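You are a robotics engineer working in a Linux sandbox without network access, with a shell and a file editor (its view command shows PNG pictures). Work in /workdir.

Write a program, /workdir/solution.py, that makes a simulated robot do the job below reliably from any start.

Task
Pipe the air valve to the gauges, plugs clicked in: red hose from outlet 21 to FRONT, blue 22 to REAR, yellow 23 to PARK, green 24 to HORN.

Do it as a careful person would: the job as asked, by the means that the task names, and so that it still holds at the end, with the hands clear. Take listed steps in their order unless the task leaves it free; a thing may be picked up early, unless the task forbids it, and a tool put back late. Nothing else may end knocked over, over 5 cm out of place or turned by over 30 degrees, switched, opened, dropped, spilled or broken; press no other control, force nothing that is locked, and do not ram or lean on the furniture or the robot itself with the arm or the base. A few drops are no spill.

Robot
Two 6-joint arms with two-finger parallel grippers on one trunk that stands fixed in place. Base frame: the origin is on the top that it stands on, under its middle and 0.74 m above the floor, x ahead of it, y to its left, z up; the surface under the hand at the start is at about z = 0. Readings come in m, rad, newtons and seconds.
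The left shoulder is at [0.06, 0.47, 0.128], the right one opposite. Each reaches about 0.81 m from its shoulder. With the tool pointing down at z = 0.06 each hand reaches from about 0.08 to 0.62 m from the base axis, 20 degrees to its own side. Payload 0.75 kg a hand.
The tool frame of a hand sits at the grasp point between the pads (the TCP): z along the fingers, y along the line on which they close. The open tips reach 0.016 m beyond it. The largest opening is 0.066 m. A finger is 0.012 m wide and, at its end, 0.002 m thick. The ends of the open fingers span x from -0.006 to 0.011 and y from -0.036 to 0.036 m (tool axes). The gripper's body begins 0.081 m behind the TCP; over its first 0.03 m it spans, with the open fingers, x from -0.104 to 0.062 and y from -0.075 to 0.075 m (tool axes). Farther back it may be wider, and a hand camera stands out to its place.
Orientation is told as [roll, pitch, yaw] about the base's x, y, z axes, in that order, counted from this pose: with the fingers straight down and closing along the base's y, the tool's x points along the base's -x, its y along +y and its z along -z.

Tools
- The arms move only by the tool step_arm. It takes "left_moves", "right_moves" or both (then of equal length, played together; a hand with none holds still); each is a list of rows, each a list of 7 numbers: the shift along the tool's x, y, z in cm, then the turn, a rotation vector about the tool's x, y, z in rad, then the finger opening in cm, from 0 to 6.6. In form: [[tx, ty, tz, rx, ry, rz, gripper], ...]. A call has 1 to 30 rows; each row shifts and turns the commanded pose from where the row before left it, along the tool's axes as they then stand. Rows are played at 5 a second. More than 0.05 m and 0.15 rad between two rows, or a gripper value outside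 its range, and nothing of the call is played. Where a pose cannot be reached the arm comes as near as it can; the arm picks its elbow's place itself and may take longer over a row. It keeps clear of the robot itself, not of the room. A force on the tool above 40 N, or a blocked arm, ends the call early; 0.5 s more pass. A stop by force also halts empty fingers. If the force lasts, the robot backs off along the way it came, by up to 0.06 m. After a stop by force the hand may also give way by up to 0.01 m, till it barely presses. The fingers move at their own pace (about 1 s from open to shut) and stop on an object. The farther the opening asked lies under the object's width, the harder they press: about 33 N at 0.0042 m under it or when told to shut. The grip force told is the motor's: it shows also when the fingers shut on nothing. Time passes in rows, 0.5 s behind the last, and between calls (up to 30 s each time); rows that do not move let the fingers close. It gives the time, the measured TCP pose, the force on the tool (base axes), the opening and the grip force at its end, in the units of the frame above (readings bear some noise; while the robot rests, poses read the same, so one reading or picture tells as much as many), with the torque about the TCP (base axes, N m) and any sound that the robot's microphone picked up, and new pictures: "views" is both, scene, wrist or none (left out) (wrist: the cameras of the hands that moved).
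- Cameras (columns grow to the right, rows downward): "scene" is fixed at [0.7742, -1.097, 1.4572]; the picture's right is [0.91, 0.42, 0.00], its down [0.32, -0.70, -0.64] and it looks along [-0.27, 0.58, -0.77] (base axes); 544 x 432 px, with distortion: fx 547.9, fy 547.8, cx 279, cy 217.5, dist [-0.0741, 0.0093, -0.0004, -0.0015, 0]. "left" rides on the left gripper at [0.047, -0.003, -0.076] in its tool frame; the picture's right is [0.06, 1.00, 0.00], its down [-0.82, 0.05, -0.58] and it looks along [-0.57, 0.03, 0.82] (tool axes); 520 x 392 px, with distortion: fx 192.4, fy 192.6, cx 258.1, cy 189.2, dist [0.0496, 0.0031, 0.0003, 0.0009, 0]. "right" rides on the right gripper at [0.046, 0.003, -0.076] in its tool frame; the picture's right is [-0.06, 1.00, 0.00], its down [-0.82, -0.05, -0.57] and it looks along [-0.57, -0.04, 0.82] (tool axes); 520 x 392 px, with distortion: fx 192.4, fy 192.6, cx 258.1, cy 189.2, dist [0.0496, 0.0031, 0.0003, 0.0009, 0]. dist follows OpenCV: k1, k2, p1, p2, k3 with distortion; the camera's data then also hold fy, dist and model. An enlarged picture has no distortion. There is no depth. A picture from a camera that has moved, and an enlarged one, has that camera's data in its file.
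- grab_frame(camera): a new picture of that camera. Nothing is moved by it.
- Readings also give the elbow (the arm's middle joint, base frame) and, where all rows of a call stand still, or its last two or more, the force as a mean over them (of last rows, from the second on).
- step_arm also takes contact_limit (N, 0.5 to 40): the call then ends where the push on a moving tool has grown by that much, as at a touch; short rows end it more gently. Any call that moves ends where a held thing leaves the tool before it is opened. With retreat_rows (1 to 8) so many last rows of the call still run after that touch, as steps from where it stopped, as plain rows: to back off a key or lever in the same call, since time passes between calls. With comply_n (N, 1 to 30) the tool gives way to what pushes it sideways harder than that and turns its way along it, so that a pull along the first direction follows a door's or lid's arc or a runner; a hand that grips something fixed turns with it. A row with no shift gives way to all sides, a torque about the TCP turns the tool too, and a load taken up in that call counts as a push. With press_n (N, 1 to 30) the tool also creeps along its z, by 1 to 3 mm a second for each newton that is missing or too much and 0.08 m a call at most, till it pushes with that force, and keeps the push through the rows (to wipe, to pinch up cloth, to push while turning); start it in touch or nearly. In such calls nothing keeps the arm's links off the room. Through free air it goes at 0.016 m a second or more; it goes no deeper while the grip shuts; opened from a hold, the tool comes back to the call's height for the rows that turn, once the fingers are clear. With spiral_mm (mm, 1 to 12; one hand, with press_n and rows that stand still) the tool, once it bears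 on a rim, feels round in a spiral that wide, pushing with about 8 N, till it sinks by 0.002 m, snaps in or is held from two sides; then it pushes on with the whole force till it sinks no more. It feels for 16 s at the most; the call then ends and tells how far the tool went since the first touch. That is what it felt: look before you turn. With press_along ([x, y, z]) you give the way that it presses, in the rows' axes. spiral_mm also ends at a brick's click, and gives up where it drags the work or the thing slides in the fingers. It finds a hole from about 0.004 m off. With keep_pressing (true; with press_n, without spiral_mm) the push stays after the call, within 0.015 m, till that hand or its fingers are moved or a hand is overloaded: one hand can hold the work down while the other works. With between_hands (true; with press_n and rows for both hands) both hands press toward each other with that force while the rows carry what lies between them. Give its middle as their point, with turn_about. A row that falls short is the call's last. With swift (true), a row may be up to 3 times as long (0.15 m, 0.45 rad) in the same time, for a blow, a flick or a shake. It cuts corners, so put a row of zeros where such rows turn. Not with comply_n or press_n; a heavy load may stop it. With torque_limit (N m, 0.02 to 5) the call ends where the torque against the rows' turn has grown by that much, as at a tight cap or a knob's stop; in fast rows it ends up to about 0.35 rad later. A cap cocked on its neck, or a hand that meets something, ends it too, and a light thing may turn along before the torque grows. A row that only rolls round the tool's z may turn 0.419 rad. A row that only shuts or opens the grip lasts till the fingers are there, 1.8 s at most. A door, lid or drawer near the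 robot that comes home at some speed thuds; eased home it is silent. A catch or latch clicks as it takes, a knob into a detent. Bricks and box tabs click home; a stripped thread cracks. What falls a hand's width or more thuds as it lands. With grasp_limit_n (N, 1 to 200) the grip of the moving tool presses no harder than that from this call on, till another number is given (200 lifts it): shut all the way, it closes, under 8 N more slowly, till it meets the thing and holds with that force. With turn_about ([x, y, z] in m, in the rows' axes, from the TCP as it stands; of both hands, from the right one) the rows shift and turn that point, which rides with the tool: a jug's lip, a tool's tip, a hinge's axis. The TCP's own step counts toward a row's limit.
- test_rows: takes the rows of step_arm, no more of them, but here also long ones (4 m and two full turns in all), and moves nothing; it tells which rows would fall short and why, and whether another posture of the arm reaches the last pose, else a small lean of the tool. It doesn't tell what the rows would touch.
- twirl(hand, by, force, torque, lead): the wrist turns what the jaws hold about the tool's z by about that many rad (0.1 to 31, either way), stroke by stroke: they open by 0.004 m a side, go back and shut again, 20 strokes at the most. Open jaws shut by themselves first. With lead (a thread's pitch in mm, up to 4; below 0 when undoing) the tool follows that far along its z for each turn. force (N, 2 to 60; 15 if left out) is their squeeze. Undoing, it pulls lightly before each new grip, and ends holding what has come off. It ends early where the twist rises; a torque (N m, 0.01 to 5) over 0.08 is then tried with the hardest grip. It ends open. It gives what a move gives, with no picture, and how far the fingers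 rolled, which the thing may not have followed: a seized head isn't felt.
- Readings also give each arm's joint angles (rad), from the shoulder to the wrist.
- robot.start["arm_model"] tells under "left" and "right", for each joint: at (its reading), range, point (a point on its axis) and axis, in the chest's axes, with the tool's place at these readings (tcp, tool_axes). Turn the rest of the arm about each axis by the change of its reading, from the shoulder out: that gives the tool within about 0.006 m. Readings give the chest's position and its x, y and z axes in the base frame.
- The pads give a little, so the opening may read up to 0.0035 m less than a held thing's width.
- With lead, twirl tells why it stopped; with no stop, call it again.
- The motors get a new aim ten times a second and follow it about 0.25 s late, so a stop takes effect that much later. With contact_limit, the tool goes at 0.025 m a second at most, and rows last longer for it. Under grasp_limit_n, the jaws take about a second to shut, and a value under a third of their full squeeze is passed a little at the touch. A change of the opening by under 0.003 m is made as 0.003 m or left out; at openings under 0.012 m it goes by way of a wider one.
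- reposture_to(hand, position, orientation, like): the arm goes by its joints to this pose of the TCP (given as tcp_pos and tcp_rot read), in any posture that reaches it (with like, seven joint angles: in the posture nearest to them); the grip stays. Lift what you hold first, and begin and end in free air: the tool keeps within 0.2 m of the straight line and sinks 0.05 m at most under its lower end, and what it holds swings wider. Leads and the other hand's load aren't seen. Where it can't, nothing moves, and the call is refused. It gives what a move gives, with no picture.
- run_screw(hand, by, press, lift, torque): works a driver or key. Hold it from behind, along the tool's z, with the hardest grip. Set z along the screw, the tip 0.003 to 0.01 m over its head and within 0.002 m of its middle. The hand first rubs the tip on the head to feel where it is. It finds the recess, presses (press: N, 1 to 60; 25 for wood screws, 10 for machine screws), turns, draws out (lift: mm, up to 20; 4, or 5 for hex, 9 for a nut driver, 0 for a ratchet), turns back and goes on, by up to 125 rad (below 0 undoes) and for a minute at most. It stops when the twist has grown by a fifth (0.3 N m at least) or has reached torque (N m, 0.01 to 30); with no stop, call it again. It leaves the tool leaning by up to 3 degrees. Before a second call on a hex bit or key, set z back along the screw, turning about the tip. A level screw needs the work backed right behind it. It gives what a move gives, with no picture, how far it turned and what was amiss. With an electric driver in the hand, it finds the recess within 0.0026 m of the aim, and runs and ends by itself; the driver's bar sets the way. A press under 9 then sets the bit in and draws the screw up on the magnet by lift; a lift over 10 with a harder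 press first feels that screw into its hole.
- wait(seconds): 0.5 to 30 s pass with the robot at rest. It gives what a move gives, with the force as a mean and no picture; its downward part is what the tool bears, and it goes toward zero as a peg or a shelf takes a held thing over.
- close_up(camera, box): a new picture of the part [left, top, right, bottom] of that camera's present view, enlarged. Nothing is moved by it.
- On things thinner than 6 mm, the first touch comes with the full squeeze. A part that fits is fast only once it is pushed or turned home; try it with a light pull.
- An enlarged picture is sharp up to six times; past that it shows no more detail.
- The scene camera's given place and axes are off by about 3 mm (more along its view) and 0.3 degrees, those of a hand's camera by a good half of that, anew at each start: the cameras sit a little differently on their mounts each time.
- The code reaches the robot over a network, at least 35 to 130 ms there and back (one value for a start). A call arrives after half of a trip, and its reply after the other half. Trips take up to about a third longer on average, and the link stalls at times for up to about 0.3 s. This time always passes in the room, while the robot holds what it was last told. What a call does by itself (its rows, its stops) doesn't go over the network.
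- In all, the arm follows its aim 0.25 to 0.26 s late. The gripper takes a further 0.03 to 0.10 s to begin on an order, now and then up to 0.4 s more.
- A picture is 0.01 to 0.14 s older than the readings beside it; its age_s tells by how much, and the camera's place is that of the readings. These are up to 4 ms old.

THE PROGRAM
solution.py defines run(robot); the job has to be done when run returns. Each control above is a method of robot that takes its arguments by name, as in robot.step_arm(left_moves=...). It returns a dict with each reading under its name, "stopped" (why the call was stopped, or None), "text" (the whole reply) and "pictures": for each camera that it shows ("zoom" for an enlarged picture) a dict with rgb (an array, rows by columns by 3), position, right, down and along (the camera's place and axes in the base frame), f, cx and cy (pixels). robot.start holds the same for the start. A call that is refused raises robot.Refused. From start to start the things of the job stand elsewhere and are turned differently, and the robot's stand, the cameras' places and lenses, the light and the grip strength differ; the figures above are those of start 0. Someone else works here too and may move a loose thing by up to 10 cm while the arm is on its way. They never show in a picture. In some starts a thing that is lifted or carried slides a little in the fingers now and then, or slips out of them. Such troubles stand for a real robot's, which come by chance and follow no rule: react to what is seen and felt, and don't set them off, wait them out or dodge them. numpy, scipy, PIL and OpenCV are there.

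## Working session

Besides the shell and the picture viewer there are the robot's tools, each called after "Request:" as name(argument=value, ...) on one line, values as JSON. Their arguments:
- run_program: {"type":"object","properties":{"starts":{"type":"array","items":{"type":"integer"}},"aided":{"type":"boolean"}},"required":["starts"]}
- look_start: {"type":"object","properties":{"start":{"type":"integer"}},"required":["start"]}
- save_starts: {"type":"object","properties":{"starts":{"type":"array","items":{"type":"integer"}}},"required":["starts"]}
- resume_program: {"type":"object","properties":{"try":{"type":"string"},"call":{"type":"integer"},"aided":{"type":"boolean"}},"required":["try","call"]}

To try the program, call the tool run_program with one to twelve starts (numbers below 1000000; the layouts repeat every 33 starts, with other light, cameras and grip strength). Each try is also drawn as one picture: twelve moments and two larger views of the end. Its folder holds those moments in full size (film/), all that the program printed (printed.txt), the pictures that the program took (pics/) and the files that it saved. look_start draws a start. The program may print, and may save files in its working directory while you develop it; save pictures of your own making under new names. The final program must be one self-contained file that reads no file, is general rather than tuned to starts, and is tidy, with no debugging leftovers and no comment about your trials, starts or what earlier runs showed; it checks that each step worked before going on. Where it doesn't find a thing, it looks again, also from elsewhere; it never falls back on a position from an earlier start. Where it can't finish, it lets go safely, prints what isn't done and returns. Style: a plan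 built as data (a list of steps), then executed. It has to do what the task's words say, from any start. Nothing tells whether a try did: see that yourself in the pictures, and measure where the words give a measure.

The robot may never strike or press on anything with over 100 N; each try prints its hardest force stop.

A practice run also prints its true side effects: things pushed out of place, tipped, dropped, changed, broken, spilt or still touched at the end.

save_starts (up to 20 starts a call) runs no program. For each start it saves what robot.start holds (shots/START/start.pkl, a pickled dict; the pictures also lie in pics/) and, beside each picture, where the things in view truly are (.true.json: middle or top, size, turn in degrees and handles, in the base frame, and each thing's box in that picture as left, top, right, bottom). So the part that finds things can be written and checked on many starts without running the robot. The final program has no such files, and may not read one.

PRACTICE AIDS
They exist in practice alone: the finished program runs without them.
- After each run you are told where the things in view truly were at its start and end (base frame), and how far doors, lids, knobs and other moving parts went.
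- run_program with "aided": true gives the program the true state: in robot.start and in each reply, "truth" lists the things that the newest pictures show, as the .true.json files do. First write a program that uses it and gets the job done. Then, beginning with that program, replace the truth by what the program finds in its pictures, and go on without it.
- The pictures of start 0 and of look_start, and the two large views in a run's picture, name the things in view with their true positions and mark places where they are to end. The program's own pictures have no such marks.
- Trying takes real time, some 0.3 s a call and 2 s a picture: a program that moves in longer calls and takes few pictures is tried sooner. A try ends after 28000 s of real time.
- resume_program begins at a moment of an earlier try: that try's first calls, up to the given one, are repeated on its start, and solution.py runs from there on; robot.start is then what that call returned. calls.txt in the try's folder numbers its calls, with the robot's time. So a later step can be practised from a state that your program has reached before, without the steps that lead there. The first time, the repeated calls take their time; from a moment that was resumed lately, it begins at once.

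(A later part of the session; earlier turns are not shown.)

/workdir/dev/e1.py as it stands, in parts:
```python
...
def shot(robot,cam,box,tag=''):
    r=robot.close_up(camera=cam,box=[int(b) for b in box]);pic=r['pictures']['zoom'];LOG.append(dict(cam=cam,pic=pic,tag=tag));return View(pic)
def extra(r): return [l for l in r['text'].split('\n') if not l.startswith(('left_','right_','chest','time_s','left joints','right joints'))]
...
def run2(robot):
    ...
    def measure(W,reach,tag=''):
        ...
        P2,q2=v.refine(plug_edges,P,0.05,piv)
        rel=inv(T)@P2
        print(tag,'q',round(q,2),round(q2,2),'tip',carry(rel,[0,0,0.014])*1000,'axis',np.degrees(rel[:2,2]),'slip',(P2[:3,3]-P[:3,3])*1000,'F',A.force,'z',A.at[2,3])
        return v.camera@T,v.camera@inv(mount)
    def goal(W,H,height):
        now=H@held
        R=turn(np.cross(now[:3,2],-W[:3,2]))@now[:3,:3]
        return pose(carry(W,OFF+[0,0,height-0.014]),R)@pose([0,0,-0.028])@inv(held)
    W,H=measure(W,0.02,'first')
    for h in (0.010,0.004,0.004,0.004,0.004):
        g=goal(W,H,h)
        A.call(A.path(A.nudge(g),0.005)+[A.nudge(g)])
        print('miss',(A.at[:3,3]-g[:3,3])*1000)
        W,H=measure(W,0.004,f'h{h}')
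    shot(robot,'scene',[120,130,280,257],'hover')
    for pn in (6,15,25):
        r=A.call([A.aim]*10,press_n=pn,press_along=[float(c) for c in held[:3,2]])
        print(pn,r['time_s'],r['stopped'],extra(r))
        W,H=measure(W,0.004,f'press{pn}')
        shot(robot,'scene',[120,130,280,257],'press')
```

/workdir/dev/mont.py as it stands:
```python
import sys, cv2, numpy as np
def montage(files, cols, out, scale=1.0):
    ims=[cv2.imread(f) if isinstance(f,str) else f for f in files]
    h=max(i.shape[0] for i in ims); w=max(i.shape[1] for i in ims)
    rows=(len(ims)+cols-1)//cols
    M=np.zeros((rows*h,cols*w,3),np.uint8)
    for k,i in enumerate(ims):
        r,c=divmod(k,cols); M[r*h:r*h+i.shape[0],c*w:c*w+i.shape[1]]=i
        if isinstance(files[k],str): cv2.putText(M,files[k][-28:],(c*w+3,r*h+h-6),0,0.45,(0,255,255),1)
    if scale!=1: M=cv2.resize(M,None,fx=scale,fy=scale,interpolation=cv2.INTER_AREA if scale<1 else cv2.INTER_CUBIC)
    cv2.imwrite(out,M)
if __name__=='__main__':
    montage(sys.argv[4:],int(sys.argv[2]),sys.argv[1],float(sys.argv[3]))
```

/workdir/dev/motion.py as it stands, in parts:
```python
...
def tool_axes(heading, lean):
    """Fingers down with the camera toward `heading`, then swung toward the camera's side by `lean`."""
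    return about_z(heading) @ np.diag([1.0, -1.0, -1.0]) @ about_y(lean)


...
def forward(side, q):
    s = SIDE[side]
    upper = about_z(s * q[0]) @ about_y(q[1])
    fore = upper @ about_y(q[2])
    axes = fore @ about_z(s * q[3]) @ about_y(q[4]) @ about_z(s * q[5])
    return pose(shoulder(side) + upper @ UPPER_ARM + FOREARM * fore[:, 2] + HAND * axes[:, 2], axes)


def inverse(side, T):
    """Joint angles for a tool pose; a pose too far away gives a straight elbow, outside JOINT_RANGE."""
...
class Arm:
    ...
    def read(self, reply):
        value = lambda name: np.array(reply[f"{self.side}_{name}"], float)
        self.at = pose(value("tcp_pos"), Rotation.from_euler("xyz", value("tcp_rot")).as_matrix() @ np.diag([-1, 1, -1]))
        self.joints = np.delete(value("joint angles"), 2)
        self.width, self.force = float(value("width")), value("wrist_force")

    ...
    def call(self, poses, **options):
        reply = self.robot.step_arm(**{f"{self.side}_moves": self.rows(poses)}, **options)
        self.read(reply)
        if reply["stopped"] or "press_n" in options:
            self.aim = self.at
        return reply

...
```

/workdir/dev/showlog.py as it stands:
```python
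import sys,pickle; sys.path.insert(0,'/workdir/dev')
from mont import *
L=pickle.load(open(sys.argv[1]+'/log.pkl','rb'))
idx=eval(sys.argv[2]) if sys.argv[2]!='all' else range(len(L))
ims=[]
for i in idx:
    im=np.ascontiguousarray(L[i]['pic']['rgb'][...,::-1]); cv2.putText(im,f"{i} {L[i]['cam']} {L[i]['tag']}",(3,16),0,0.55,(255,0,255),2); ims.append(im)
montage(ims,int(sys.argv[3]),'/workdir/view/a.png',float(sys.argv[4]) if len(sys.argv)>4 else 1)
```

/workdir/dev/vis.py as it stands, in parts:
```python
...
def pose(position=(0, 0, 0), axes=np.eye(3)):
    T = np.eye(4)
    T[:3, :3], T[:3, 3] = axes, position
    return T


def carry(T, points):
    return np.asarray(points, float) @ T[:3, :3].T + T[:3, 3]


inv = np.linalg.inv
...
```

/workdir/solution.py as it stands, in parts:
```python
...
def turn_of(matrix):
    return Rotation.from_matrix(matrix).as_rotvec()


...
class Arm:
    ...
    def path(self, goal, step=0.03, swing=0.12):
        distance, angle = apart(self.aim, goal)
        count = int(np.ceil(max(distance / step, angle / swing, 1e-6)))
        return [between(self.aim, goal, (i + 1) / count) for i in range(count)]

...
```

Request:
resume_program(try="006_start8", call=23)

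```text
start 8: the program ran to its end; ended at 41 s after 22 calls; force stops 0; side effects: air red hose a is still touched; picture: runs/008_start8/film.png
truly, at the start (base frame, m): red air hose middle [0.378, -0.034, 0.016]; red hose plug middle [0.383, -0.287, 0.019], turned -88.0 degrees; red hose plug middle [0.375, 0.22, 0.019], turned -87.0 degrees; blue air hose middle [0.458, -0.033, 0.016]; blue hose plug middle [0.463, -0.286, 0.019], turned -88.0 degrees; blue hose plug middle [0.455, 0.221, 0.019], turned -88.0 degrees; yellow air hose middle [0.339, -0.098, 0.016]; yellow hose plug middle [0.344, -0.352, 0.019], turned -88.0 degrees; yellow hose plug middle [0.336, 0.155, 0.019], turned -88.0 degrees; green air hose middle [0.419, -0.097, 0.016]; green hose plug middle [0.424, -0.351, 0.019], turned -88.0 degrees; green hose plug middle [0.416, 0.156, 0.019], turned -88.0 degrees; air valve test rig middle [0.233, -0.068, 0.058], turned 91.0 degrees; air valve job board middle [0.321, -0.067, 0.006], turned 91.0 degrees
truly, at the end (base frame, m): red air hose middle [0.307, -0.03, 0.093]; red hose plug middle [0.278, -0.206, 0.077], turned 88.0 degrees; red hose plug middle [0.387, 0.183, 0.019], turned -122.0 degrees; blue air hose middle [0.458, -0.033, 0.016]; blue hose plug middle [0.463, -0.286, 0.019], turned -87.0 degrees; blue hose plug middle [0.455, 0.221, 0.019], turned -88.0 degrees; yellow air hose middle [0.339, -0.098, 0.016]; yellow hose plug middle [0.344, -0.352, 0.019], turned -87.0 degrees; yellow hose plug middle [0.336, 0.155, 0.019], turned -90.0 degrees; green air hose middle [0.419, -0.097, 0.016]; green hose plug middle [0.424, -0.351, 0.019], turned -88.0 degrees; green hose plug middle [0.416, 0.156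, 0.019], turned -88.0 degrees; air valve test rig middle [0.233, -0.068, 0.058], turned 91.0 degrees; air valve job board middle [0.321, -0.067, 0.006], turned 91.0 degrees
['stopped', 'text', 'time_s', 'left_tcp_pos', 'left_tcp_rot', 'left_wrist_force', 'left_torque', 'left_width', 'left_grasp_force', 'left_joint angles', 'left_elbow', 'right_tcp_pos', 'right_tcp_rot', 'right_wrist_force', 'right_torque', 'right_width', 'right_grasp_force', 'right_joint angles', 'right_elbow', "right joints allow a turn about the tool's z of", 'chest position', 'chest axes', 'pictures', 'arm_model']
plug 0.8278269231505974
first q 0.78 0.85 tip [ 2.08 -6.35 26.14] axis [-2.29 -1.4 ] slip [-0.04 -0.    0.01] F [ 3.  -0.2 -0.5] z 0.1224
miss [-2.92  0.98 -0.08]
h0.01 q 0.71 0.84 tip [-2.11  0.77  9.67] axis [ 0.05 -0.13] slip [-0.02  0.01 -0.03] F [ 0.3 -0.8  0.8] z 0.1057
miss [-3.69  1.4  -1.29]
h0.004 q 0.63 0.82 tip [-3.45  1.52  2.98] axis [-0.21  0.13] slip [-0.   -0.01 -0.04] F [0.2 0.4 1.3] z 0.0986
miss [-2.86  0.67 -1.38]
h0.004 q 0.63 0.82 tip [-2.74  0.73  2.75] axis [-0.22 -0.05] slip [ 0.    0.02 -0.11] F [-2.7  0.  -0.4] z 0.0986
miss [-1.95  0.03 -0.38]
h0.004 q 0.64 0.82 tip [-1.95  0.25  3.44] axis [-0.4  -0.24] slip [ 0.01 -0.01 -0.09] F [-1.5  0.  -0.4] z 0.0993
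miss [-1.87  0.47 -0.44]
h0.004 q 0.64 0.82 tip [-1.41  0.6   3.4 ] axis [ 0.06 -0.  ] slip [ 0.02  0.01 -0.14] F [-1.5  0.2 -0.2] z 0.0993
6 35.3 None []
press6 q 0.58 0.82 tip [ 3.79  4.31 -0.27] axis [0.6  1.06] slip [ 0.07  0.02 -0.14] F [-1.2  1.7  4.7] z 0.0954
15 38.1 None []
press15 q 0.57 0.8 tip [ 6.03  6.56 -0.28] axis [0.55 1.48] slip [ 0.22  0.25 -0.43] F [-3.6 -0.7 13.8] z 0.0951
25 41.1 None []
press25 q 0.55 0.75 tip [10.36 10.08 -6.39] axis [0.86 1.48] slip [ 0.43  1.01 -1.13] F [-3.9 -4.3 24.6] z 0.0879
```

```bash
cd /workdir; python dev/showlog.py runs/008_start8 "[1,2,6,7,8,9,10,11,12,13]" 4 0.8
```

```text
(no output)
```

View /workdir/view/a.png

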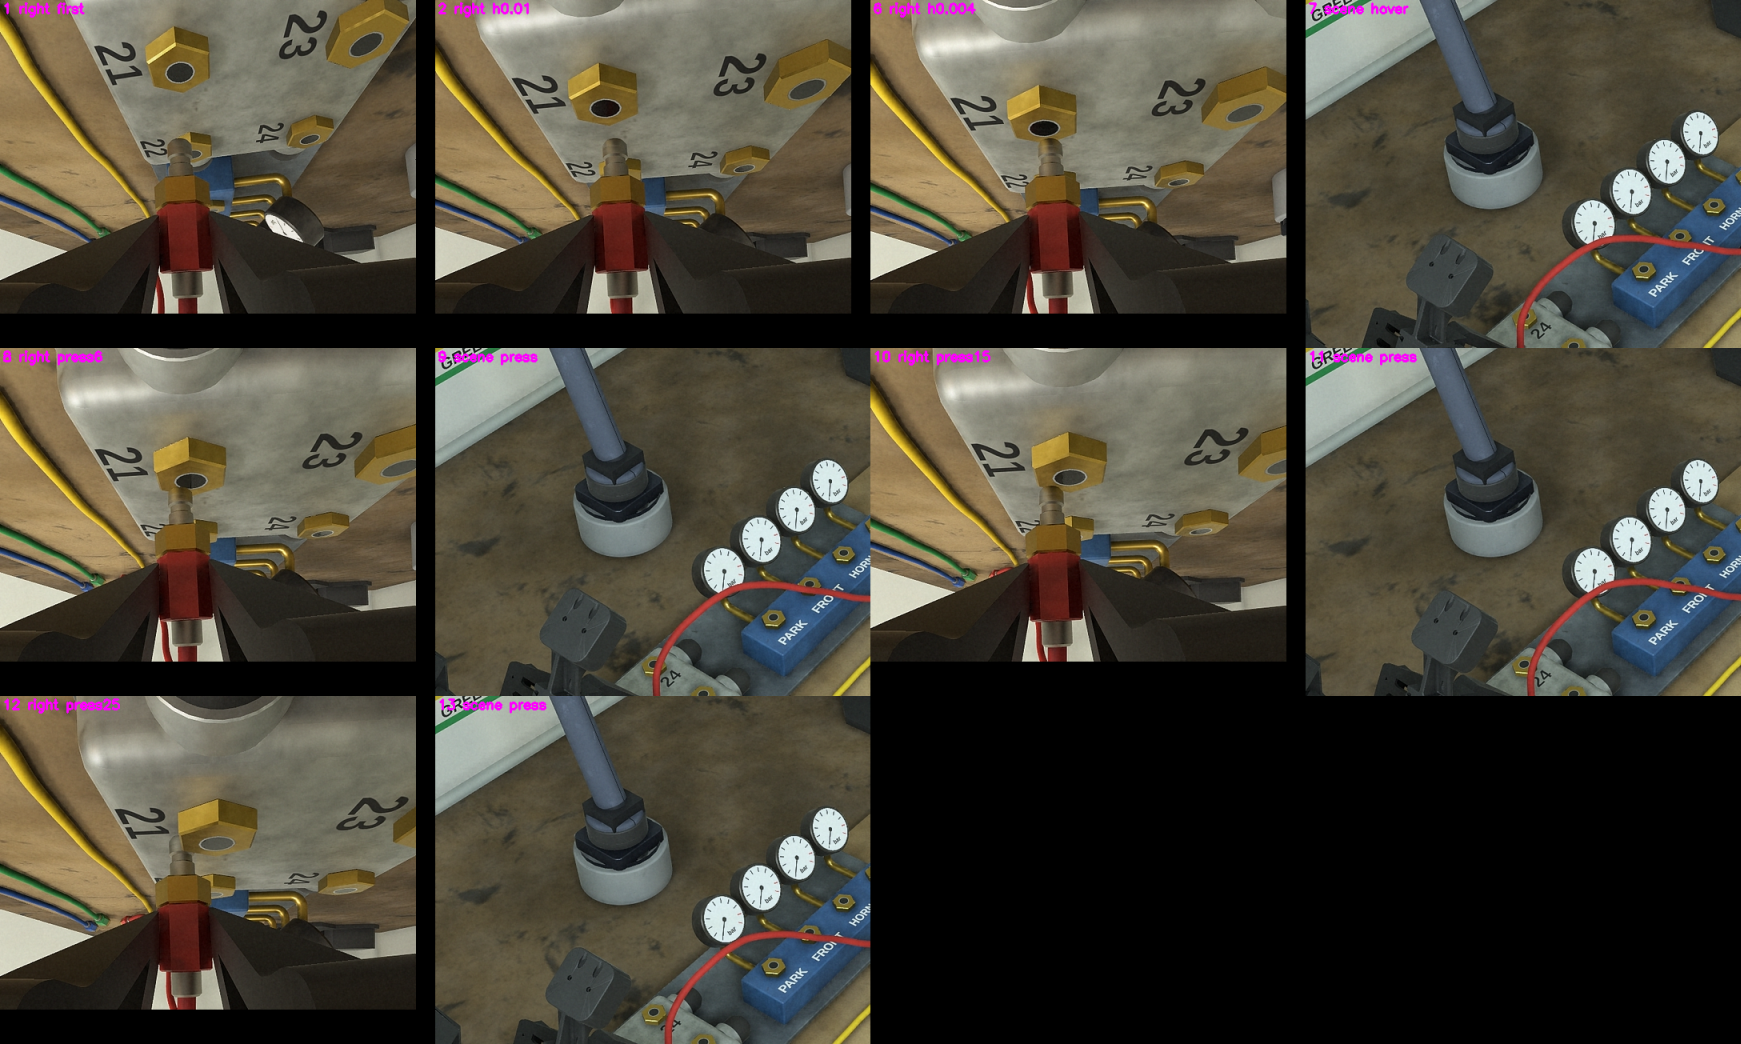

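```bash
cd /workdir; cat > dev/e2.py <<'EOF'

import pickle
np.set_printoptions(precision=2,suppress=True,linewidth=160)
D=[]
def run(robot):
    try: run2(robot)
    finally: pickle.dump(D,open('d.pkl','wb'))
def run2(robot):
    A=Arm(robot,'right');A.opening=0
    G=pose([0.240,-0.200,0.112],tool_axes(np.radians(-90),np.radians(-52)))
    r=robot.reposture_to(hand='right',position=[float(x) for x in G[:3,3]],orientation=[float(x) for x in Rotation.from_matrix(G[:3,:3]@np.diag([-1,1,-1])).as_euler('xyz')],like=list(robot.start['right_joint angles']))
    A.read(r);A.aim=G;print(r['time_s'],(A.at[:3,3]-G[:3,3])*1000,r['text'][:300])
    def rec(tag,r): D.append(dict(tag=tag,aim=A.aim.copy(),at=A.at.copy(),q=A.joints,F=A.force,M=np.array(r['right_torque']),stopped=r['stopped']))
    q0=inverse('right',G)
    for j in range(6):
        for d in [4,8,12,16,12,8,4,0,-4,-8,-12,-16,-12,-8,-4,0]:
            T=forward('right',q0+np.eye(6)[j]*d/1000)
            rec(f'j{j} {d}',A.call([T,T,T]))
    for d in list(range(0,56,4))+list(range(48,-1,-8)):
        T=pose([0,0,-d/1000])@G
        r=A.call([T,T,T]);rec(f'z {d}',r)
        print(d,(A.at[:3,3]-G[:3,3])*1000,A.force,r['stopped'])
        if r['stopped']: break
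EOF
cat dev/vis.py dev/motion.py dev/e2.py > solution.py
```

```text
(no output)
```

Request:
resume_program(try="006_start8", call=23)

```text
start 8: the program ran to its end; ended at 163 s after 118 calls; force stops 0; side effects: air red hose a is still touched; picture: runs/009_start8/film.png
truly, at the start (base frame, m): red air hose middle [0.378, -0.034, 0.016]; red hose plug middle [0.383, -0.287, 0.019], turned -88.0 degrees; red hose plug middle [0.375, 0.22, 0.019], turned -87.0 degrees; blue air hose middle [0.458, -0.033, 0.016]; blue hose plug middle [0.463, -0.286, 0.019], turned -88.0 degrees; blue hose plug middle [0.455, 0.221, 0.019], turned -88.0 degrees; yellow air hose middle [0.339, -0.098, 0.016]; yellow hose plug middle [0.344, -0.352, 0.019], turned -88.0 degrees; yellow hose plug middle [0.336, 0.155, 0.019], turned -88.0 degrees; green air hose middle [0.419, -0.097, 0.016]; green hose plug middle [0.424, -0.351, 0.019], turned -88.0 degrees; green hose plug middle [0.416, 0.156, 0.019], turned -88.0 degrees; air valve test rig middle [0.233, -0.068, 0.058], turned 91.0 degrees; air valve job board middle [0.321, -0.067, 0.006], turned 91.0 degrees
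truly, at the end (base frame, m): red air hose middle [0.291, 0.012, 0.078]; red hose plug middle [0.236, -0.197, 0.09], turned 123.0 degrees; red hose plug middle [0.395, 0.228, 0.019], turned -113.0 degrees; blue air hose middle [0.458, -0.033, 0.016]; blue hose plug middle [0.463, -0.286, 0.019], turned -88.0 degrees; blue hose plug middle [0.455, 0.221, 0.019], turned -88.0 degrees; yellow air hose middle [0.333, -0.097, 0.016]; yellow hose plug middle [0.324, -0.35, 0.019], turned -97.0 degrees; yellow hose plug middle [0.325, 0.157, 0.019], turned -83.0 degrees; green air hose middle [0.419, -0.097, 0.016]; green hose plug middle [0.424, -0.351, 0.019], turned -88.0 degrees; green hose plug middle [0.416, 0.156, 0.019], turned -88.0 degrees; air valve test rig middle [0.233, -0.068, 0.058], turned 91.0 degrees; air valve job board middle [0.321, -0.067, 0.006], turned 91.0 degrees
25.6 [ 0.  -2.1 -5.5] time_s: 25.6
left_tcp_pos: [0.3, 0.3497, 0.2471]
left_tcp_rot: [-0.011, 0.003, 0.002]
left_wrist_force: [-0.8, -0.2, 0.6]
left_torque: [0.01, 0.02, -0.03]
left_width: 0.066
left_grasp_force: 0.1
left_joint angles: [0.457, -0.298, 0.0, 1.82, 0.01, 1.618, 0.459]
left_elbow: [0.032, 0.484, 0.432]
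right
0 [-1.7 -2.1 -5.5] [-0.5  0.1 -0.5] None
4 [-0.2 -1.3 -6.1] [-0.3  0.   0.3] None
8 [-0.3 -1.3 -9.6] [0.3 0.7 0. ] None
12 [ -0.3  -1.2 -14. ] [ 0.1 -0.4  0.6] None
16 [  0.5  -1.  -18.3] [ 0.1 -1.5  0.9] None
20 [  1.1  -0.3 -22.1] [ 0.4 -1.   2.7] None
24 [  1.7   0.5 -22.2] [-0.4 -1.7  6.4] None
28 [  2.4   2.8 -22.3] [-1.4 -2.6 12.6] None
32 [  4.    4.4 -22.4] [-1.1 -2.9 17.6] None
36 [  4.4   6.2 -23.1] [-2.4 -0.5 18. ] None
40 [  4.6   8.  -24.3] [-0.8 -0.4 22.5] None
44 [  4.8  10.2 -24.8] [-2.5  0.9 25.5] None
48 [  4.9  11.9 -25.3] [-3.7 -0.1 28.4] None
52 [  5.2  14.3 -26.5] [-3.6  2.3 31.5] None
48 [  5.5  13.5 -26.5] [ 0.8  4.9 27.5] None
40 [  3.8   9.8 -26.6] [ 2.5  5.8 17. ] None
32 [  1.6   4.9 -26.6] [ 1.9  3.9 10. ] None
24 [ -1.2   0.5 -26.7] [1.1 1.7 1.9] None
16 [ -3.7  -2.5 -24.8] [ 1.1  0.1 -1.6] None
8 [ -4.5  -3.4 -19.1] [-0.3 -0.2 -2.2] None
0 [ -4.2  -3.1 -10.6] [ 0.5  0.6 -2.3] None
```

```bash
cd /workdir; cat > dev/a1.py <<'EOF'
import sys,pickle; sys.path.insert(0,'/workdir')
from solution import *
np.set_printoptions(precision=2,suppress=True,linewidth=200)
D=pickle.load(open('runs/009_start8/d.pkl','rb'))
def jac(side,q):
    T=forward(side,q);J=[]
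    for d in np.eye(6)*1e-5:
        U=forward(side,q+d);J.append(np.r_[U[:3,3]-T[:3,3],turn_of(U[:3,:3]@T[:3,:3].T)]/1e-5)
    return np.array(J).T
q0=inverse('right',D[15]['aim']);print(q0)
X=[];Y=[]
for i,d in enumerate(D):
    qc=inverse('right',d['aim']);q=inverse('right',d['at']);tau=jac('right',q).T@np.r_[d['F'],d['M']]
    X.append(qc-q);Y.append(tau)
    if i<96:
        j=i//16
        if i%16==0: print('\nj',j,end=' ')
        print(f"{(qc-q0)[j]*1000:.0f}:{(q-q0)[j]*1000:.1f}/{tau[j]:.2f}",end=' ')
    else: print('\n',d['tag'],'q',(q-q0)*1000,'lead',(qc-q)*1000,'tau',tau,end='')
X=np.array(X);Y=np.array(Y)
print()
for j in range(6): print(j,np.polyfit(X[:,j],Y[:,j],1),np.std(Y[:,j]-np.polyval(np.polyfit(X[:,j],Y[:,j],1),X[:,j])))
EOF
python dev/a1.py
```

```text
[ 0.56 -0.24  2.53  1.3   0.77 -1.98]

j 0 4:0.7/-0.38 8:5.8/-0.11 12:11.2/-0.32 16:15.6/0.10 12:16.0/0.12 8:10.2/-0.10 4:4.2/-0.47 0:0.8/0.19 -4:-3.3/-0.18 -8:-5.2/-0.03 -12:-4.8/-0.00 -16:-17.2/-0.24 -12:-17.2/0.14 -8:-12.3/-0.21 -4:-7.9/0.07 0:1.2/-0.02 
j 1 4:9.2/-0.07 8:8.8/0.01 12:12.4/-0.10 16:19.7/0.14 12:19.9/0.31 8:19.0/0.40 4:19.1/0.23 0:12.4/0.48 -4:10.9/0.25 -8:7.6/0.39 -12:-0.3/0.50 -16:-2.6/0.31 -12:-2.9/0.14 -8:-2.7/-0.04 -4:-0.3/0.20 0:6.2/-0.10 
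j 2 4:9.6/-0.06 8:14.1/-0.49 12:14.4/-0.35 16:17.7/-0.27 12:16.7/0.40 8:17.0/0.76 4:17.0/0.35 0:16.1/0.62 -4:10.3/1.10 -8:6.2/0.22 -12:4.9/0.40 -16:-0.6/1.08 -12:-1.1/0.50 -8:-1.1/0.20 -4:-1.0/-0.19 0:2.5/-0.18 
j 3 4:-0.5/-0.08 8:-1.3/0.04 12:-0.7/-0.06 16:4.2/-0.14 12:8.9/-0.05 8:9.5/0.10 4:3.9/-0.01 0:1.2/-0.06 -4:-0.6/0.01 -8:-16.2/-0.10 -12:-16.2/-0.06 -16:-22.6/-0.04 -12:-22.3/-0.05 -8:-16.0/0.02 -4:-16.0/-0.08 0:-3.9/-0.05 
j 4 4:1.0/-0.03 8:5.4/0.05 12:4.0/-0.12 16:14.3/0.17 12:4.7/-0.10 8:4.9/0.06 4:4.9/0.06 0:-1.5/-0.00 -4:-1.4/0.22 -8:-12.9/-0.22 -12:-13.1/-0.10 -16:-11.6/-0.13 -12:-15.0/-0.10 -8:-15.0/-0.07 -4:-12.0/-0.09 0:-4.3/-0.24 
j 5 4:0.6/-0.02 8:8.7/-0.00 12:9.3/-0.03 16:9.3/-0.01 12:8.7/-0.02 8:9.9/-0.00 4:10.6/-0.00 0:10.2/0.02 -4:-0.9/0.00 -8:0.4/0.01 -12:-16.5/0.03 -16:-16.6/0.06 -12:-17.2/0.03 -8:-10.6/-0.02 -4:-8.5/0.01 0:2.4/-0.04 
 z 0 q [ 0.27  7.6   7.26 -7.38 -4.91  2.42] lead [-0.27 -7.6  -7.26  7.38  4.91 -2.42] tau [ 0.2   0.17  0.29 -0.08  0.12 -0.01]
 z 4 q [ -0.53  13.57   8.44  10.68  -8.77 -17.24] lead [ 0.53 -1.41 -2.08  8.03  4.01 -8.65] tau [ 0.1  -0.07  0.    0.    0.09 -0.  ]
 z 8 q [ -0.87  24.37  15.42  31.95 -12.75 -44.15] lead [ 0.87  0.28 -2.91  5.85  3.53 -8.05] tau [ 0.07  0.01 -0.18  0.05  0.    0.  ]
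 z 12 q [ -0.47  38.73  21.75  53.79 -17.68 -73.62] lead [ 0.47 -1.27 -3.3   3.47  4.33 -5.28] tau [-0.07 -0.1  -0.06  0.03  0.05  0.04]
 z 16 q [  -0.1    53.79   27.03   77.85  -24.8  -102.1 ] lead [ 0.1  -3.2  -2.84 -0.77  7.65 -3.91] tau [-0.29 -0.2   0.02 -0.03 -0.03  0.02]
 z 20 q [   0.7    69.79   29.74   99.8   -28.2  -130.22] lead [-0.7  -5.75 -0.03 -2.56  7.61 -3.24] tau [-0.28 -0.71 -0.63  0.2   0.11  0.05]
 z 24 q [   0.76   73.16   33.65  123.4   -29.28 -153.76] lead [-0.76  4.65  1.35 -5.7   5.61 -7.5 ] tau [-0.22 -1.85 -1.41  0.45  0.48  0.02]
 z 28 q [   1.97   83.51   34.25  154.33  -24.68 -186.21] lead [ -1.97   8.38   5.83 -15.89  -1.69  -3.16] tau [-0.12 -3.64 -2.69  0.87  1.16  0.04]
 z 32 q [   1.3    92.6    33.1   177.52  -22.07 -213.13] lead [ -1.3   13.68  11.83 -18.08  -6.61  -4.63] tau [-0.22 -5.16 -4.13  1.31  1.64  0.04]
 z 36 q [   2.76  102.76   34.67  205.11  -18.12 -243.24] lead [ -2.76  18.23  14.88 -24.45 -12.48  -3.16] tau [ 0.55 -5.37 -4.33  1.44  2.15  0.05]
 z 40 q [   5.33  113.93   36.11  231.26  -15.03 -273.34] lead [ -5.33  22.06  17.83 -29.18 -17.09  -1.91] tau [ 0.13 -6.84 -6.07  1.93  2.4   0.03]
 z 44 q [   9.51  123.33   36.82  257.74  -12.42 -300.91] lead [ -9.51  27.96  21.28 -34.09 -20.81  -3.36] tau [ 0.88 -7.72 -6.58  2.14  3.25  0.09]
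 z 48 q [  11.61  132.21   37.46  279.46   -7.39 -330.76] lead [-11.61  34.67  24.55 -34.12 -26.51  -2.67] tau [ 0.97 -8.47 -6.72  2.17  3.61  0.14]
 z 52 q [  17.13  144.34   38.91  311.71   -5.58 -362.73] lead [-17.13  38.41  26.77 -44.61 -28.59   0.05] tau [ 1.45 -9.61 -8.08  2.5   4.29  0.09]
 z 48 q [  12.94  143.98   36.1   297.64   -2.85 -340.6 ] lead [-12.94  22.9   25.9  -52.3  -31.06   7.17] tau [ 0.66 -8.77 -8.91  2.79  3.4  -0.01]
 z 40 q [  10.86  126.49   35.61  245.71  -13.67 -288.32] lead [-10.86   9.5   18.33 -43.63 -18.45  13.07] tau [ 0.35 -5.56 -6.71  2.15  1.92 -0.01]
 z 32 q [   6.45  105.46   36.36  183.73  -21.53 -230.93] lead [ -6.45   0.82   8.57 -24.29  -7.15  13.17] tau [ 0.22 -3.24 -4.17  1.29  0.97 -0.05]
 z 24 q [   3.76   86.51   38.04  127.61  -25.36 -171.76] lead [-3.76 -8.71 -3.04 -9.92  1.69 10.5 ] tau [ 0.02 -0.64 -1.17  0.36  0.1  -0.01]
 z 16 q [   2.84   66.65   35.7    74.19  -23.46 -111.63] lead [ -2.84 -16.06 -11.51   2.89   6.31   5.63] tau [-0.31  0.42  0.11 -0.07 -0.37 -0.  ]
 z 8 q [  2.93  42.15  31.7   42.68 -19.75 -62.53] lead [ -2.93 -17.5  -19.19  -4.89  10.53  10.33] tau [ 0.04  0.67  0.78 -0.29 -0.17 -0.01]
 z 0 q [ 2.11 16.98 17.41  1.65 -7.7  -8.24] lead [ -2.11 -16.98 -17.41  -1.65   7.7    8.24] tau [-0.05  0.59  0.38 -0.16 -0.27 -0.04]
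0 [-55.54  -0.03] 0.22755417676785214
1 [-204.04   -1.54] 0.6836258276736666
2 [-211.88   -1.5 ] 0.5981910721824064
3 [-44.79   0.22] 0.19915533803229712
4 [-96.04   0.26] 0.4078952441528793
5 [-0.99  0.  ] 0.032167565804893536
```

```bash
cd /workdir; python - <<'EOF'
s=open('dev/e1.py').read()
a=s.index("    W,H=measure(W,0.02,'first')")
s=s[:a]+'''    W,H=measure(W,0.02,'first')
    def tip(): return carry(inv(W)@A.at@held,[0,0,0.014])
    def step(d,n=2,**kw):
        T=pose(W[:3,:3]@d)@A.aim
        r=A.call([T]*n,**kw);print('tip',tip()*1000,'F',A.force,r['stopped'] or '',extra(r) or '');return r
    g=goal(W,H,0.012);A.call(A.path(g,0.005)+[g]);W,H=measure(W,0.004,'a')
    for i in range(3): step(np.array([0,0,0.008-0.002*i])-tip())
    W,H=measure(W,0.004,'b')
    for i in range(16):
        t=tip();r=step(np.r_[-t[:2]*0.7,-0.003])
        if A.force[2]>33 or r['stopped']: break
    W,H=measure(W,0.004,'c')
    shot(robot,'scene',[150,240,250,320],'press')
'''
open('dev/e3.py','w').write(s)
EOF
cat dev/vis.py dev/motion.py dev/e3.py > solution.py
```

```text
(no output)
```

Request:
resume_program(try="006_start8", call=23)

```text
start 8: the program ran to its end; ended at 45 s after 25 calls; force stops 1, the hardest at 40 N; side effects: none; picture: runs/010_start8/film.png
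truly, at the start (base frame, m): red air hose middle [0.378, -0.034, 0.016]; red hose plug middle [0.383, -0.287, 0.019], turned -88.0 degrees; red hose plug middle [0.375, 0.22, 0.019], turned -87.0 degrees; blue air hose middle [0.458, -0.033, 0.016]; blue hose plug middle [0.463, -0.286, 0.019], turned -88.0 degrees; blue hose plug middle [0.455, 0.221, 0.019], turned -88.0 degrees; yellow air hose middle [0.339, -0.098, 0.016]; yellow hose plug middle [0.344, -0.352, 0.019], turned -88.0 degrees; yellow hose plug middle [0.336, 0.155, 0.019], turned -88.0 degrees; green air hose middle [0.419, -0.097, 0.016]; green hose plug middle [0.424, -0.351, 0.019], turned -88.0 degrees; green hose plug middle [0.416, 0.156, 0.019], turned -88.0 degrees; air valve test rig middle [0.233, -0.068, 0.058], turned 91.0 degrees; air valve job board middle [0.321, -0.067, 0.006], turned 91.0 degrees
truly, at the end (base frame, m): red air hose middle [0.417, -0.031, 0.024]; red hose plug middle [0.302, -0.214, 0.058], turned 114.0 degrees; red hose plug middle [0.367, 0.192, 0.02], turned 38.0 degrees; blue air hose middle [0.463, -0.032, 0.016]; blue hose plug middle [0.463, -0.285, 0.019], turned -90.0 degrees; blue hose plug middle [0.455, 0.221, 0.019], turned -90.0 degrees; yellow air hose middle [0.339, -0.098, 0.016]; yellow hose plug middle [0.344, -0.352, 0.019], turned -85.0 degrees; yellow hose plug middle [0.336, 0.155, 0.019], turned -92.0 degrees; green air hose middle [0.42, -0.097, 0.016]; green hose plug middle [0.424, -0.351, 0.019], turned -88.0 degrees; green hose plug middle [0.416, 0.157, 0.019], turned -61.0 degrees; air valve test rig middle [0.234, -0.068, 0.058], turned 91.0 degrees; air valve job board middle [0.321, -0.067, 0.006], turned 91.0 degrees
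['stopped', 'text', 'time_s', 'left_tcp_pos', 'left_tcp_rot', 'left_wrist_force', 'left_torque', 'left_width', 'left_grasp_force', 'left_joint angles', 'left_elbow', 'right_tcp_pos', 'right_tcp_rot', 'right_wrist_force', 'right_torque', 'right_width', 'right_grasp_force', 'right_joint angles', 'right_elbow', "right joints allow a turn about the tool's z of", 'chest position', 'chest axes', 'pictures', 'arm_model']
plug 0.8259573885255119
first q 0.78 0.85 tip [ 2.08 -6.36 26.13] axis [-2.3  -1.37] slip [-0.04  0.   -0.  ] F [ 3.  -0.2 -0.5] z 0.1224
a q 0.72 0.86 tip [ 0.85  0.28 14.69] axis [0.36 0.27] slip [-0.01  0.03 -0.01] F [ 0.3 -0.8  0.8] z 0.1107
tip [0.75 0.31 8.64] F [ 0.4 -0.1  1.3]  
tip [-0.63  0.89  5.8 ] F [ 0.  -0.7  2.1]  
tip [-0.74  0.76  3.29] F [1.7 0.2 0.3]  
b q 0.63 0.8 tip [-0.2   0.43  3.18] axis [ 0.43 -0.34] slip [ 0.01 -0.02 -0.19] F [1.7 0.2 0.3] z 0.0991
tip [-1.16  0.4   0.69] F [-0.5  1.9  0.3]  
tip [-0.35  1.52 -0.08] F [-2.1 -1.   5.6]  
tip [ 0.23  1.98 -0.13] F [-1.6  0.   7.2]  
tip [ 1.16  2.64 -0.1 ] F [-2.9 -1.3 11.7]  
tip [ 1.31  2.62 -0.13] F [-3.4 -0.8 15.1]  
tip [ 1.39  2.72 -0.25] F [-4.3 -1.9 16.4]  
tip [ 1.63  2.88 -0.36] F [-5.3 -1.7 21.3]  
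tip [ 1.76  2.85 -0.35] F [-5.8 -2.3 26.3]  
tip [ 1.88  2.93 -0.17] F [-3.3  1.9 26.3]  
tip [ 1.95  2.87 -0.29] F [-5.6 -1.7 31.1]  
tip [ 1.65  2.   -1.6 ] F [-5.7  1.4 32.3]  
tip [ 0.98 -2.32 -6.76] F [-7.4 -4.1 32.6]  
tip [  1.33  -4.61 -16.3 ] F [-1.2 -2.2 22.5]  
tip [  0.84  -6.17 -21.91] F [-1.9 -7.6 24.7]  
tip [  0.27  -0.85 -24.31] F [ 1.   0.7 13.1] stopped in row 2 (right hand): the force on the tool passed its limit at 40 N (the readings are from after the stop); the commanded pose is now the measured one ['stops so far: 1, the hardest at 40 N', 'stopped in row 2 (right hand): the force on the tool passed its limit at 40 N (the readings are from after the stop); the commanded pose is now the measured one']
c q 0.47 0.19 tip [  2.65   0.76 -23.38] axis [2.14 3.43] slip [-0.83  0.68  1.4 ] F [ 1.   0.7 13.1] z 0.0709
```

```bash
cd /workdir; python dev/showlog.py runs/010_start8 "[2,3,4,5]" 4 0.8; ls runs/010_start8 runs/010_start8/film; python dev/mont.py view/b.png 3 1 runs/010_start8/film/*{08,09,10,11}*.png 2>&1 | tail -1
```

```text
runs/010_start8:
calls.txt
film
film.png
log.pkl
pics
printed.txt
solution.py

runs/010_start8/film:
00_23s.png
01_23s.png
02_28s.png
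03_28s.png
04_33s.png
05_33s.png
06_39s.png
07_39s.png
08_45s.png
09_45s.png
10_45s.png
11_45s.png
```

View /workdir/view/a.png

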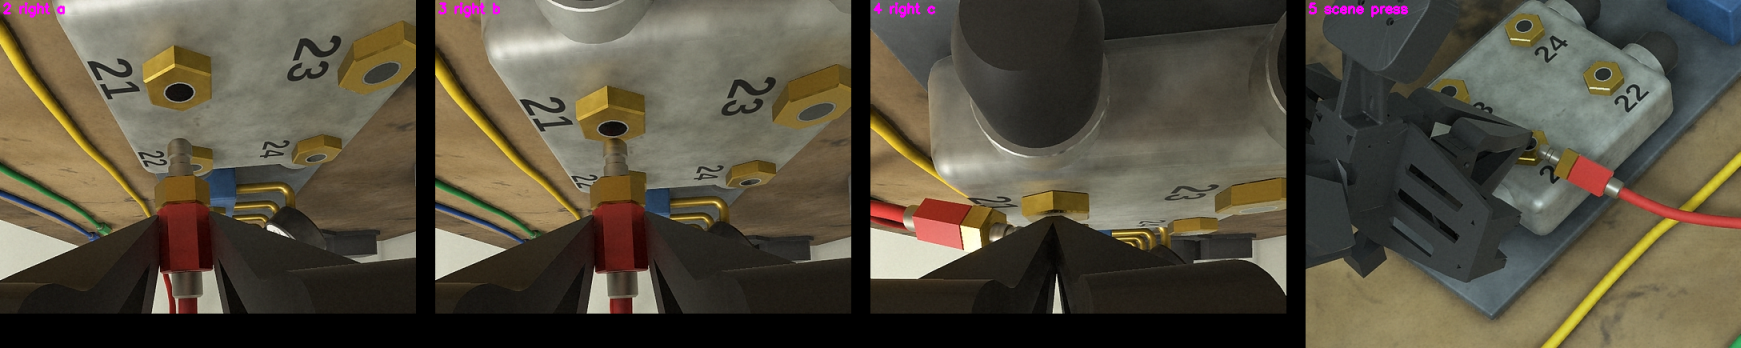

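```bash
cd /workdir; python - <<'EOF'
s=open('dev/e3.py').read()
a=s.index("    for i in range(16):")
s=s[:a]+'''    r=step(np.zeros(3),5,press_n=18,spiral_mm=3,press_along=[float(c) for c in held[:3,2]]);print(r['time_s'])
    W,H=measure(W,0.004,'c')
    shot(robot,'scene',[150,240,250,320],'press')
    shot(robot,'right',[200,75,320,165],'press')
'''
open('dev/e4.py','w').write(s)
EOF
cat dev/vis.py dev/motion.py dev/e4.py > solution.py
```

```text
(no output)
```

Request:
resume_program(try="006_start8", call=23)

```text
start 8: the program ran to its end; ended at 48 s after 12 calls; force stops 0; side effects: air red hose a is still touched; picture: runs/011_start8/film.png
truly, at the start (base frame, m): red air hose middle [0.378, -0.034, 0.016]; red hose plug middle [0.383, -0.287, 0.019], turned -88.0 degrees; red hose plug middle [0.375, 0.22, 0.019], turned -87.0 degrees; blue air hose middle [0.458, -0.033, 0.016]; blue hose plug middle [0.463, -0.286, 0.019], turned -88.0 degrees; blue hose plug middle [0.455, 0.221, 0.019], turned -88.0 degrees; yellow air hose middle [0.339, -0.098, 0.016]; yellow hose plug middle [0.344, -0.352, 0.019], turned -88.0 degrees; yellow hose plug middle [0.336, 0.155, 0.019], turned -88.0 degrees; green air hose middle [0.419, -0.097, 0.016]; green hose plug middle [0.424, -0.351, 0.019], turned -88.0 degrees; green hose plug middle [0.416, 0.156, 0.019], turned -88.0 degrees; air valve test rig middle [0.233, -0.068, 0.058], turned 91.0 degrees; air valve job board middle [0.321, -0.067, 0.006], turned 91.0 degrees
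truly, at the end (base frame, m): red air hose middle [0.295, -0.039, 0.103]; red hose plug middle [0.27, -0.209, 0.083], turned 89.0 degrees; red hose plug middle [0.368, 0.17, 0.019], turned -120.0 degrees; blue air hose middle [0.458, -0.033, 0.016]; blue hose plug middle [0.463, -0.286, 0.019], turned -88.0 degrees; blue hose plug middle [0.455, 0.221, 0.019], turned -88.0 degrees; yellow air hose middle [0.339, -0.098, 0.016]; yellow hose plug middle [0.344, -0.352, 0.019], turned -88.0 degrees; yellow hose plug middle [0.336, 0.155, 0.019], turned -91.0 degrees; green air hose middle [0.419, -0.097, 0.016]; green hose plug middle [0.424, -0.351, 0.019], turned -88.0 degrees; green hose plug middle [0.416, 0.156, 0.019], turned -88.0 degrees; air valve test rig middle [0.233, -0.068, 0.058], turned 91.0 degrees; air valve job board middle [0.321, -0.067, 0.006], turned 91.0 degrees
['stopped', 'text', 'time_s', 'left_tcp_pos', 'left_tcp_rot', 'left_wrist_force', 'left_torque', 'left_width', 'left_grasp_force', 'left_joint angles', 'left_elbow', 'right_tcp_pos', 'right_tcp_rot', 'right_wrist_force', 'right_torque', 'right_width', 'right_grasp_force', 'right_joint angles', 'right_elbow', "right joints allow a turn about the tool's z of", 'chest position', 'chest axes', 'pictures', 'arm_model']
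plug 0.8259573885255119
first q 0.78 0.85 tip [ 2.08 -6.36 26.14] axis [-2.31 -1.38] slip [-0.04  0.   -0.  ] F [ 3.  -0.2 -0.5] z 0.1224
a q 0.72 0.86 tip [ 0.78  0.41 14.69] axis [0.42 0.21] slip [-0.    0.02 -0.01] F [ 0.3 -0.8  0.8] z 0.1108
tip [0.81 0.41 8.37] F [2.  0.1 0.2]  
tip [-0.68  0.89  5.84] F [ 0.1 -0.4  1.7]  
tip [-1.81  0.68  3.48] F [-0.3 -0.2  0.5]  
b q 0.63 0.81 tip [-1.29  0.24  3.53] axis [ 0.43 -0.08] slip [ 0.    0.01 -0.17] F [-0.3 -0.2  0.5] z 0.0993
tip [ 2.37  6.26 -0.27] F [-0.1 -1.5  7.8]  ['the right tool went since the first touch: [0.0011, 0.0028, -0.0002]']
47.7
c q 0.57 0.74 tip [ 2.38  6.28 -0.11] axis [0.3 0.8] slip [ 0.16  0.38 -0.35] F [-0.1 -1.5  7.8] z 0.0953
```

```bash
cd /workdir; python - <<'EOF'
s=open('dev/e3.py').read()
a=s.index("    for i in range(16):")
s=s[:a]+'''    def swirl(d,r0,n=24,per=8):
        C=pose(W[:3,:3]@d)@A.aim
        k=np.arange(n);rad=r0*(1-k/(n-1))
        r=A.call([pose([a*np.cos(b),a*np.sin(b),0])@C for a,b in zip(rad,k*2*np.pi/per)])
        print('tip',tip()*1000,'F',A.force,r['stopped'] or '',extra(r) or '')
    swirl(np.r_[-tip()[:2],0.004],0.005,12,6)
    swirl(np.r_[-tip()[:2],0.0],0.005,12,6)
    swirl(np.r_[-tip()[:2],0.0],0.005,12,6)
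    swirl(np.r_[-tip()[:2],-tip()[2]-0.003],0.005)
    for i in range(6):
        if tip()[2]<-0.0015: break
        swirl(np.r_[-tip()[:2],-0.001],0.005)
    W,H=measure(W,0.004,'c')
    if tip()[2]<-0.0015:
      for i in range(14):
        r=step(np.r_[-0.0003,-0.0008,-0.003])
        if A.force[2]>26 or r['stopped']: break
    W,H=measure(W,0.004,'d')
    shot(robot,'scene',[150,240,250,320],'press')
    shot(robot,'right',[200,75,320,165],'press')
'''
open('dev/e4.py','w').write(s)
EOF
cat dev/vis.py dev/motion.py dev/e4.py > solution.py
```

```text
(no output)
```

Request:
resume_program(try="006_start8", call=23)

```text
start 8: the program ran to its end; ended at 53 s after 24 calls; force stops 0; side effects: air red hose a is still touched; picture: runs/012_start8/film.png
truly, at the start (base frame, m): red air hose middle [0.378, -0.034, 0.016]; red hose plug middle [0.383, -0.287, 0.019], turned -88.0 degrees; red hose plug middle [0.375, 0.22, 0.019], turned -87.0 degrees; blue air hose middle [0.458, -0.033, 0.016]; blue hose plug middle [0.463, -0.286, 0.019], turned -88.0 degrees; blue hose plug middle [0.455, 0.221, 0.019], turned -88.0 degrees; yellow air hose middle [0.339, -0.098, 0.016]; yellow hose plug middle [0.344, -0.352, 0.019], turned -88.0 degrees; yellow hose plug middle [0.336, 0.155, 0.019], turned -88.0 degrees; green air hose middle [0.419, -0.097, 0.016]; green hose plug middle [0.424, -0.351, 0.019], turned -88.0 degrees; green hose plug middle [0.416, 0.156, 0.019], turned -88.0 degrees; air valve test rig middle [0.233, -0.068, 0.058], turned 91.0 degrees; air valve job board middle [0.321, -0.067, 0.006], turned 91.0 degrees
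truly, at the end (base frame, m): red air hose middle [0.307, -0.021, 0.085]; red hose plug middle [0.268, -0.212, 0.079], turned 86.0 degrees; red hose plug middle [0.405, 0.189, 0.019], turned -128.0 degrees; blue air hose middle [0.458, -0.033, 0.016]; blue hose plug middle [0.463, -0.286, 0.019], turned -87.0 degrees; blue hose plug middle [0.455, 0.221, 0.019], turned -89.0 degrees; yellow air hose middle [0.338, -0.101, 0.016]; yellow hose plug middle [0.325, -0.354, 0.019], turned -93.0 degrees; yellow hose plug middle [0.336, 0.153, 0.019], turned -89.0 degrees; green air hose middle [0.419, -0.098, 0.016]; green hose plug middle [0.419, -0.351, 0.019], turned -89.0 degrees; green hose plug middle [0.413, 0.156, 0.019], turned -89.0 degrees; air valve test rig middle [0.233, -0.068, 0.058], turned 91.0 degrees; air valve job board middle [0.321, -0.067, 0.006], turned 91.0 degrees
['stopped', 'text', 'time_s', 'left_tcp_pos', 'left_tcp_rot', 'left_wrist_force', 'left_torque', 'left_width', 'left_grasp_force', 'left_joint angles', 'left_elbow', 'right_tcp_pos', 'right_tcp_rot', 'right_wrist_force', 'right_torque', 'right_width', 'right_grasp_force', 'right_joint angles', 'right_elbow', "right joints allow a turn about the tool's z of", 'chest position', 'chest axes', 'pictures', 'arm_model']
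plug 0.8259573885255119
first q 0.78 0.85 tip [ 2.08 -6.36 26.14] axis [-2.31 -1.38] slip [-0.04  0.   -0.  ] F [ 3.  -0.2 -0.5] z 0.1224
a q 0.73 0.87 tip [ 1.31  0.29 14.59] axis [0.78 0.47] slip [-0.01  0.03 -0.03] F [ 0.3 -0.8  0.8] z 0.1106
tip [-0.06  0.59  8.04] F [2.  0.1 0.2]  
tip [-1.21  1.74  5.82] F [-0.3 -0.2  1.7]  
tip [-0.99  0.63  4.41] F [1.8 0.5 0.2]  
b q 0.64 0.81 tip [-0.55  0.53  4.37] axis [0.57 0.6 ] slip [ 0.    0.02 -0.08] F [1.8 0.5 0.2] z 0.1002
tip [-1.31 -2.23  4.42] F [-0.1  1.8 -1.7]  
tip [ 0.2  -0.16  4.58] F [-0.8  0.  -0.7]  
tip [-0.3  -0.31  5.39] F [0.2 0.3 0.8]  
tip [ 0.81  0.24 -1.73] F [ 0.  -0.4  0.2]  
c q 0.64 0.76 tip [ 0.34 -1.61 -1.28] axis [-0.43 -1.98] slip [ 0.18  0.4  -1.69] F [ 0.  -0.4  0.2] z 0.094
tip [ 0.77  0.9  -1.75] F [-4.3 -6.4  7.3]  
tip [ 0.63  2.61 -1.84] F [-4.  -4.2 10.8]  
tip [ 0.05  3.13 -3.4 ] F [-3.1 -3.3  8.3]  
tip [ 0.47  4.62 -4.52] F [-5.5 -3.6 14.7]  
tip [ 0.48  5.11 -4.65] F [-6.6 -4.1 16.8]  
tip [ 0.53  5.62 -4.88] F [-6.5 -5.3 19.9]  
tip [ 0.42  6.3  -5.51] F [-9.8 -7.5 24.2]  
tip [ 0.77  6.41 -6.36] F [-7.7 -6.8 26.3]  
d q 0.58 0.39 tip [ 0.87  7.52 -6.16] axis [0.9  3.25] slip [ 0.15 -0.08  1.07] F [-7.7 -6.8 26.3] z 0.0888
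```

```bash
cd /workdir; python dev/showlog.py runs/012_start8 "[3,4,5,6,7]" 3 1.1
```

```text
(no output)
```

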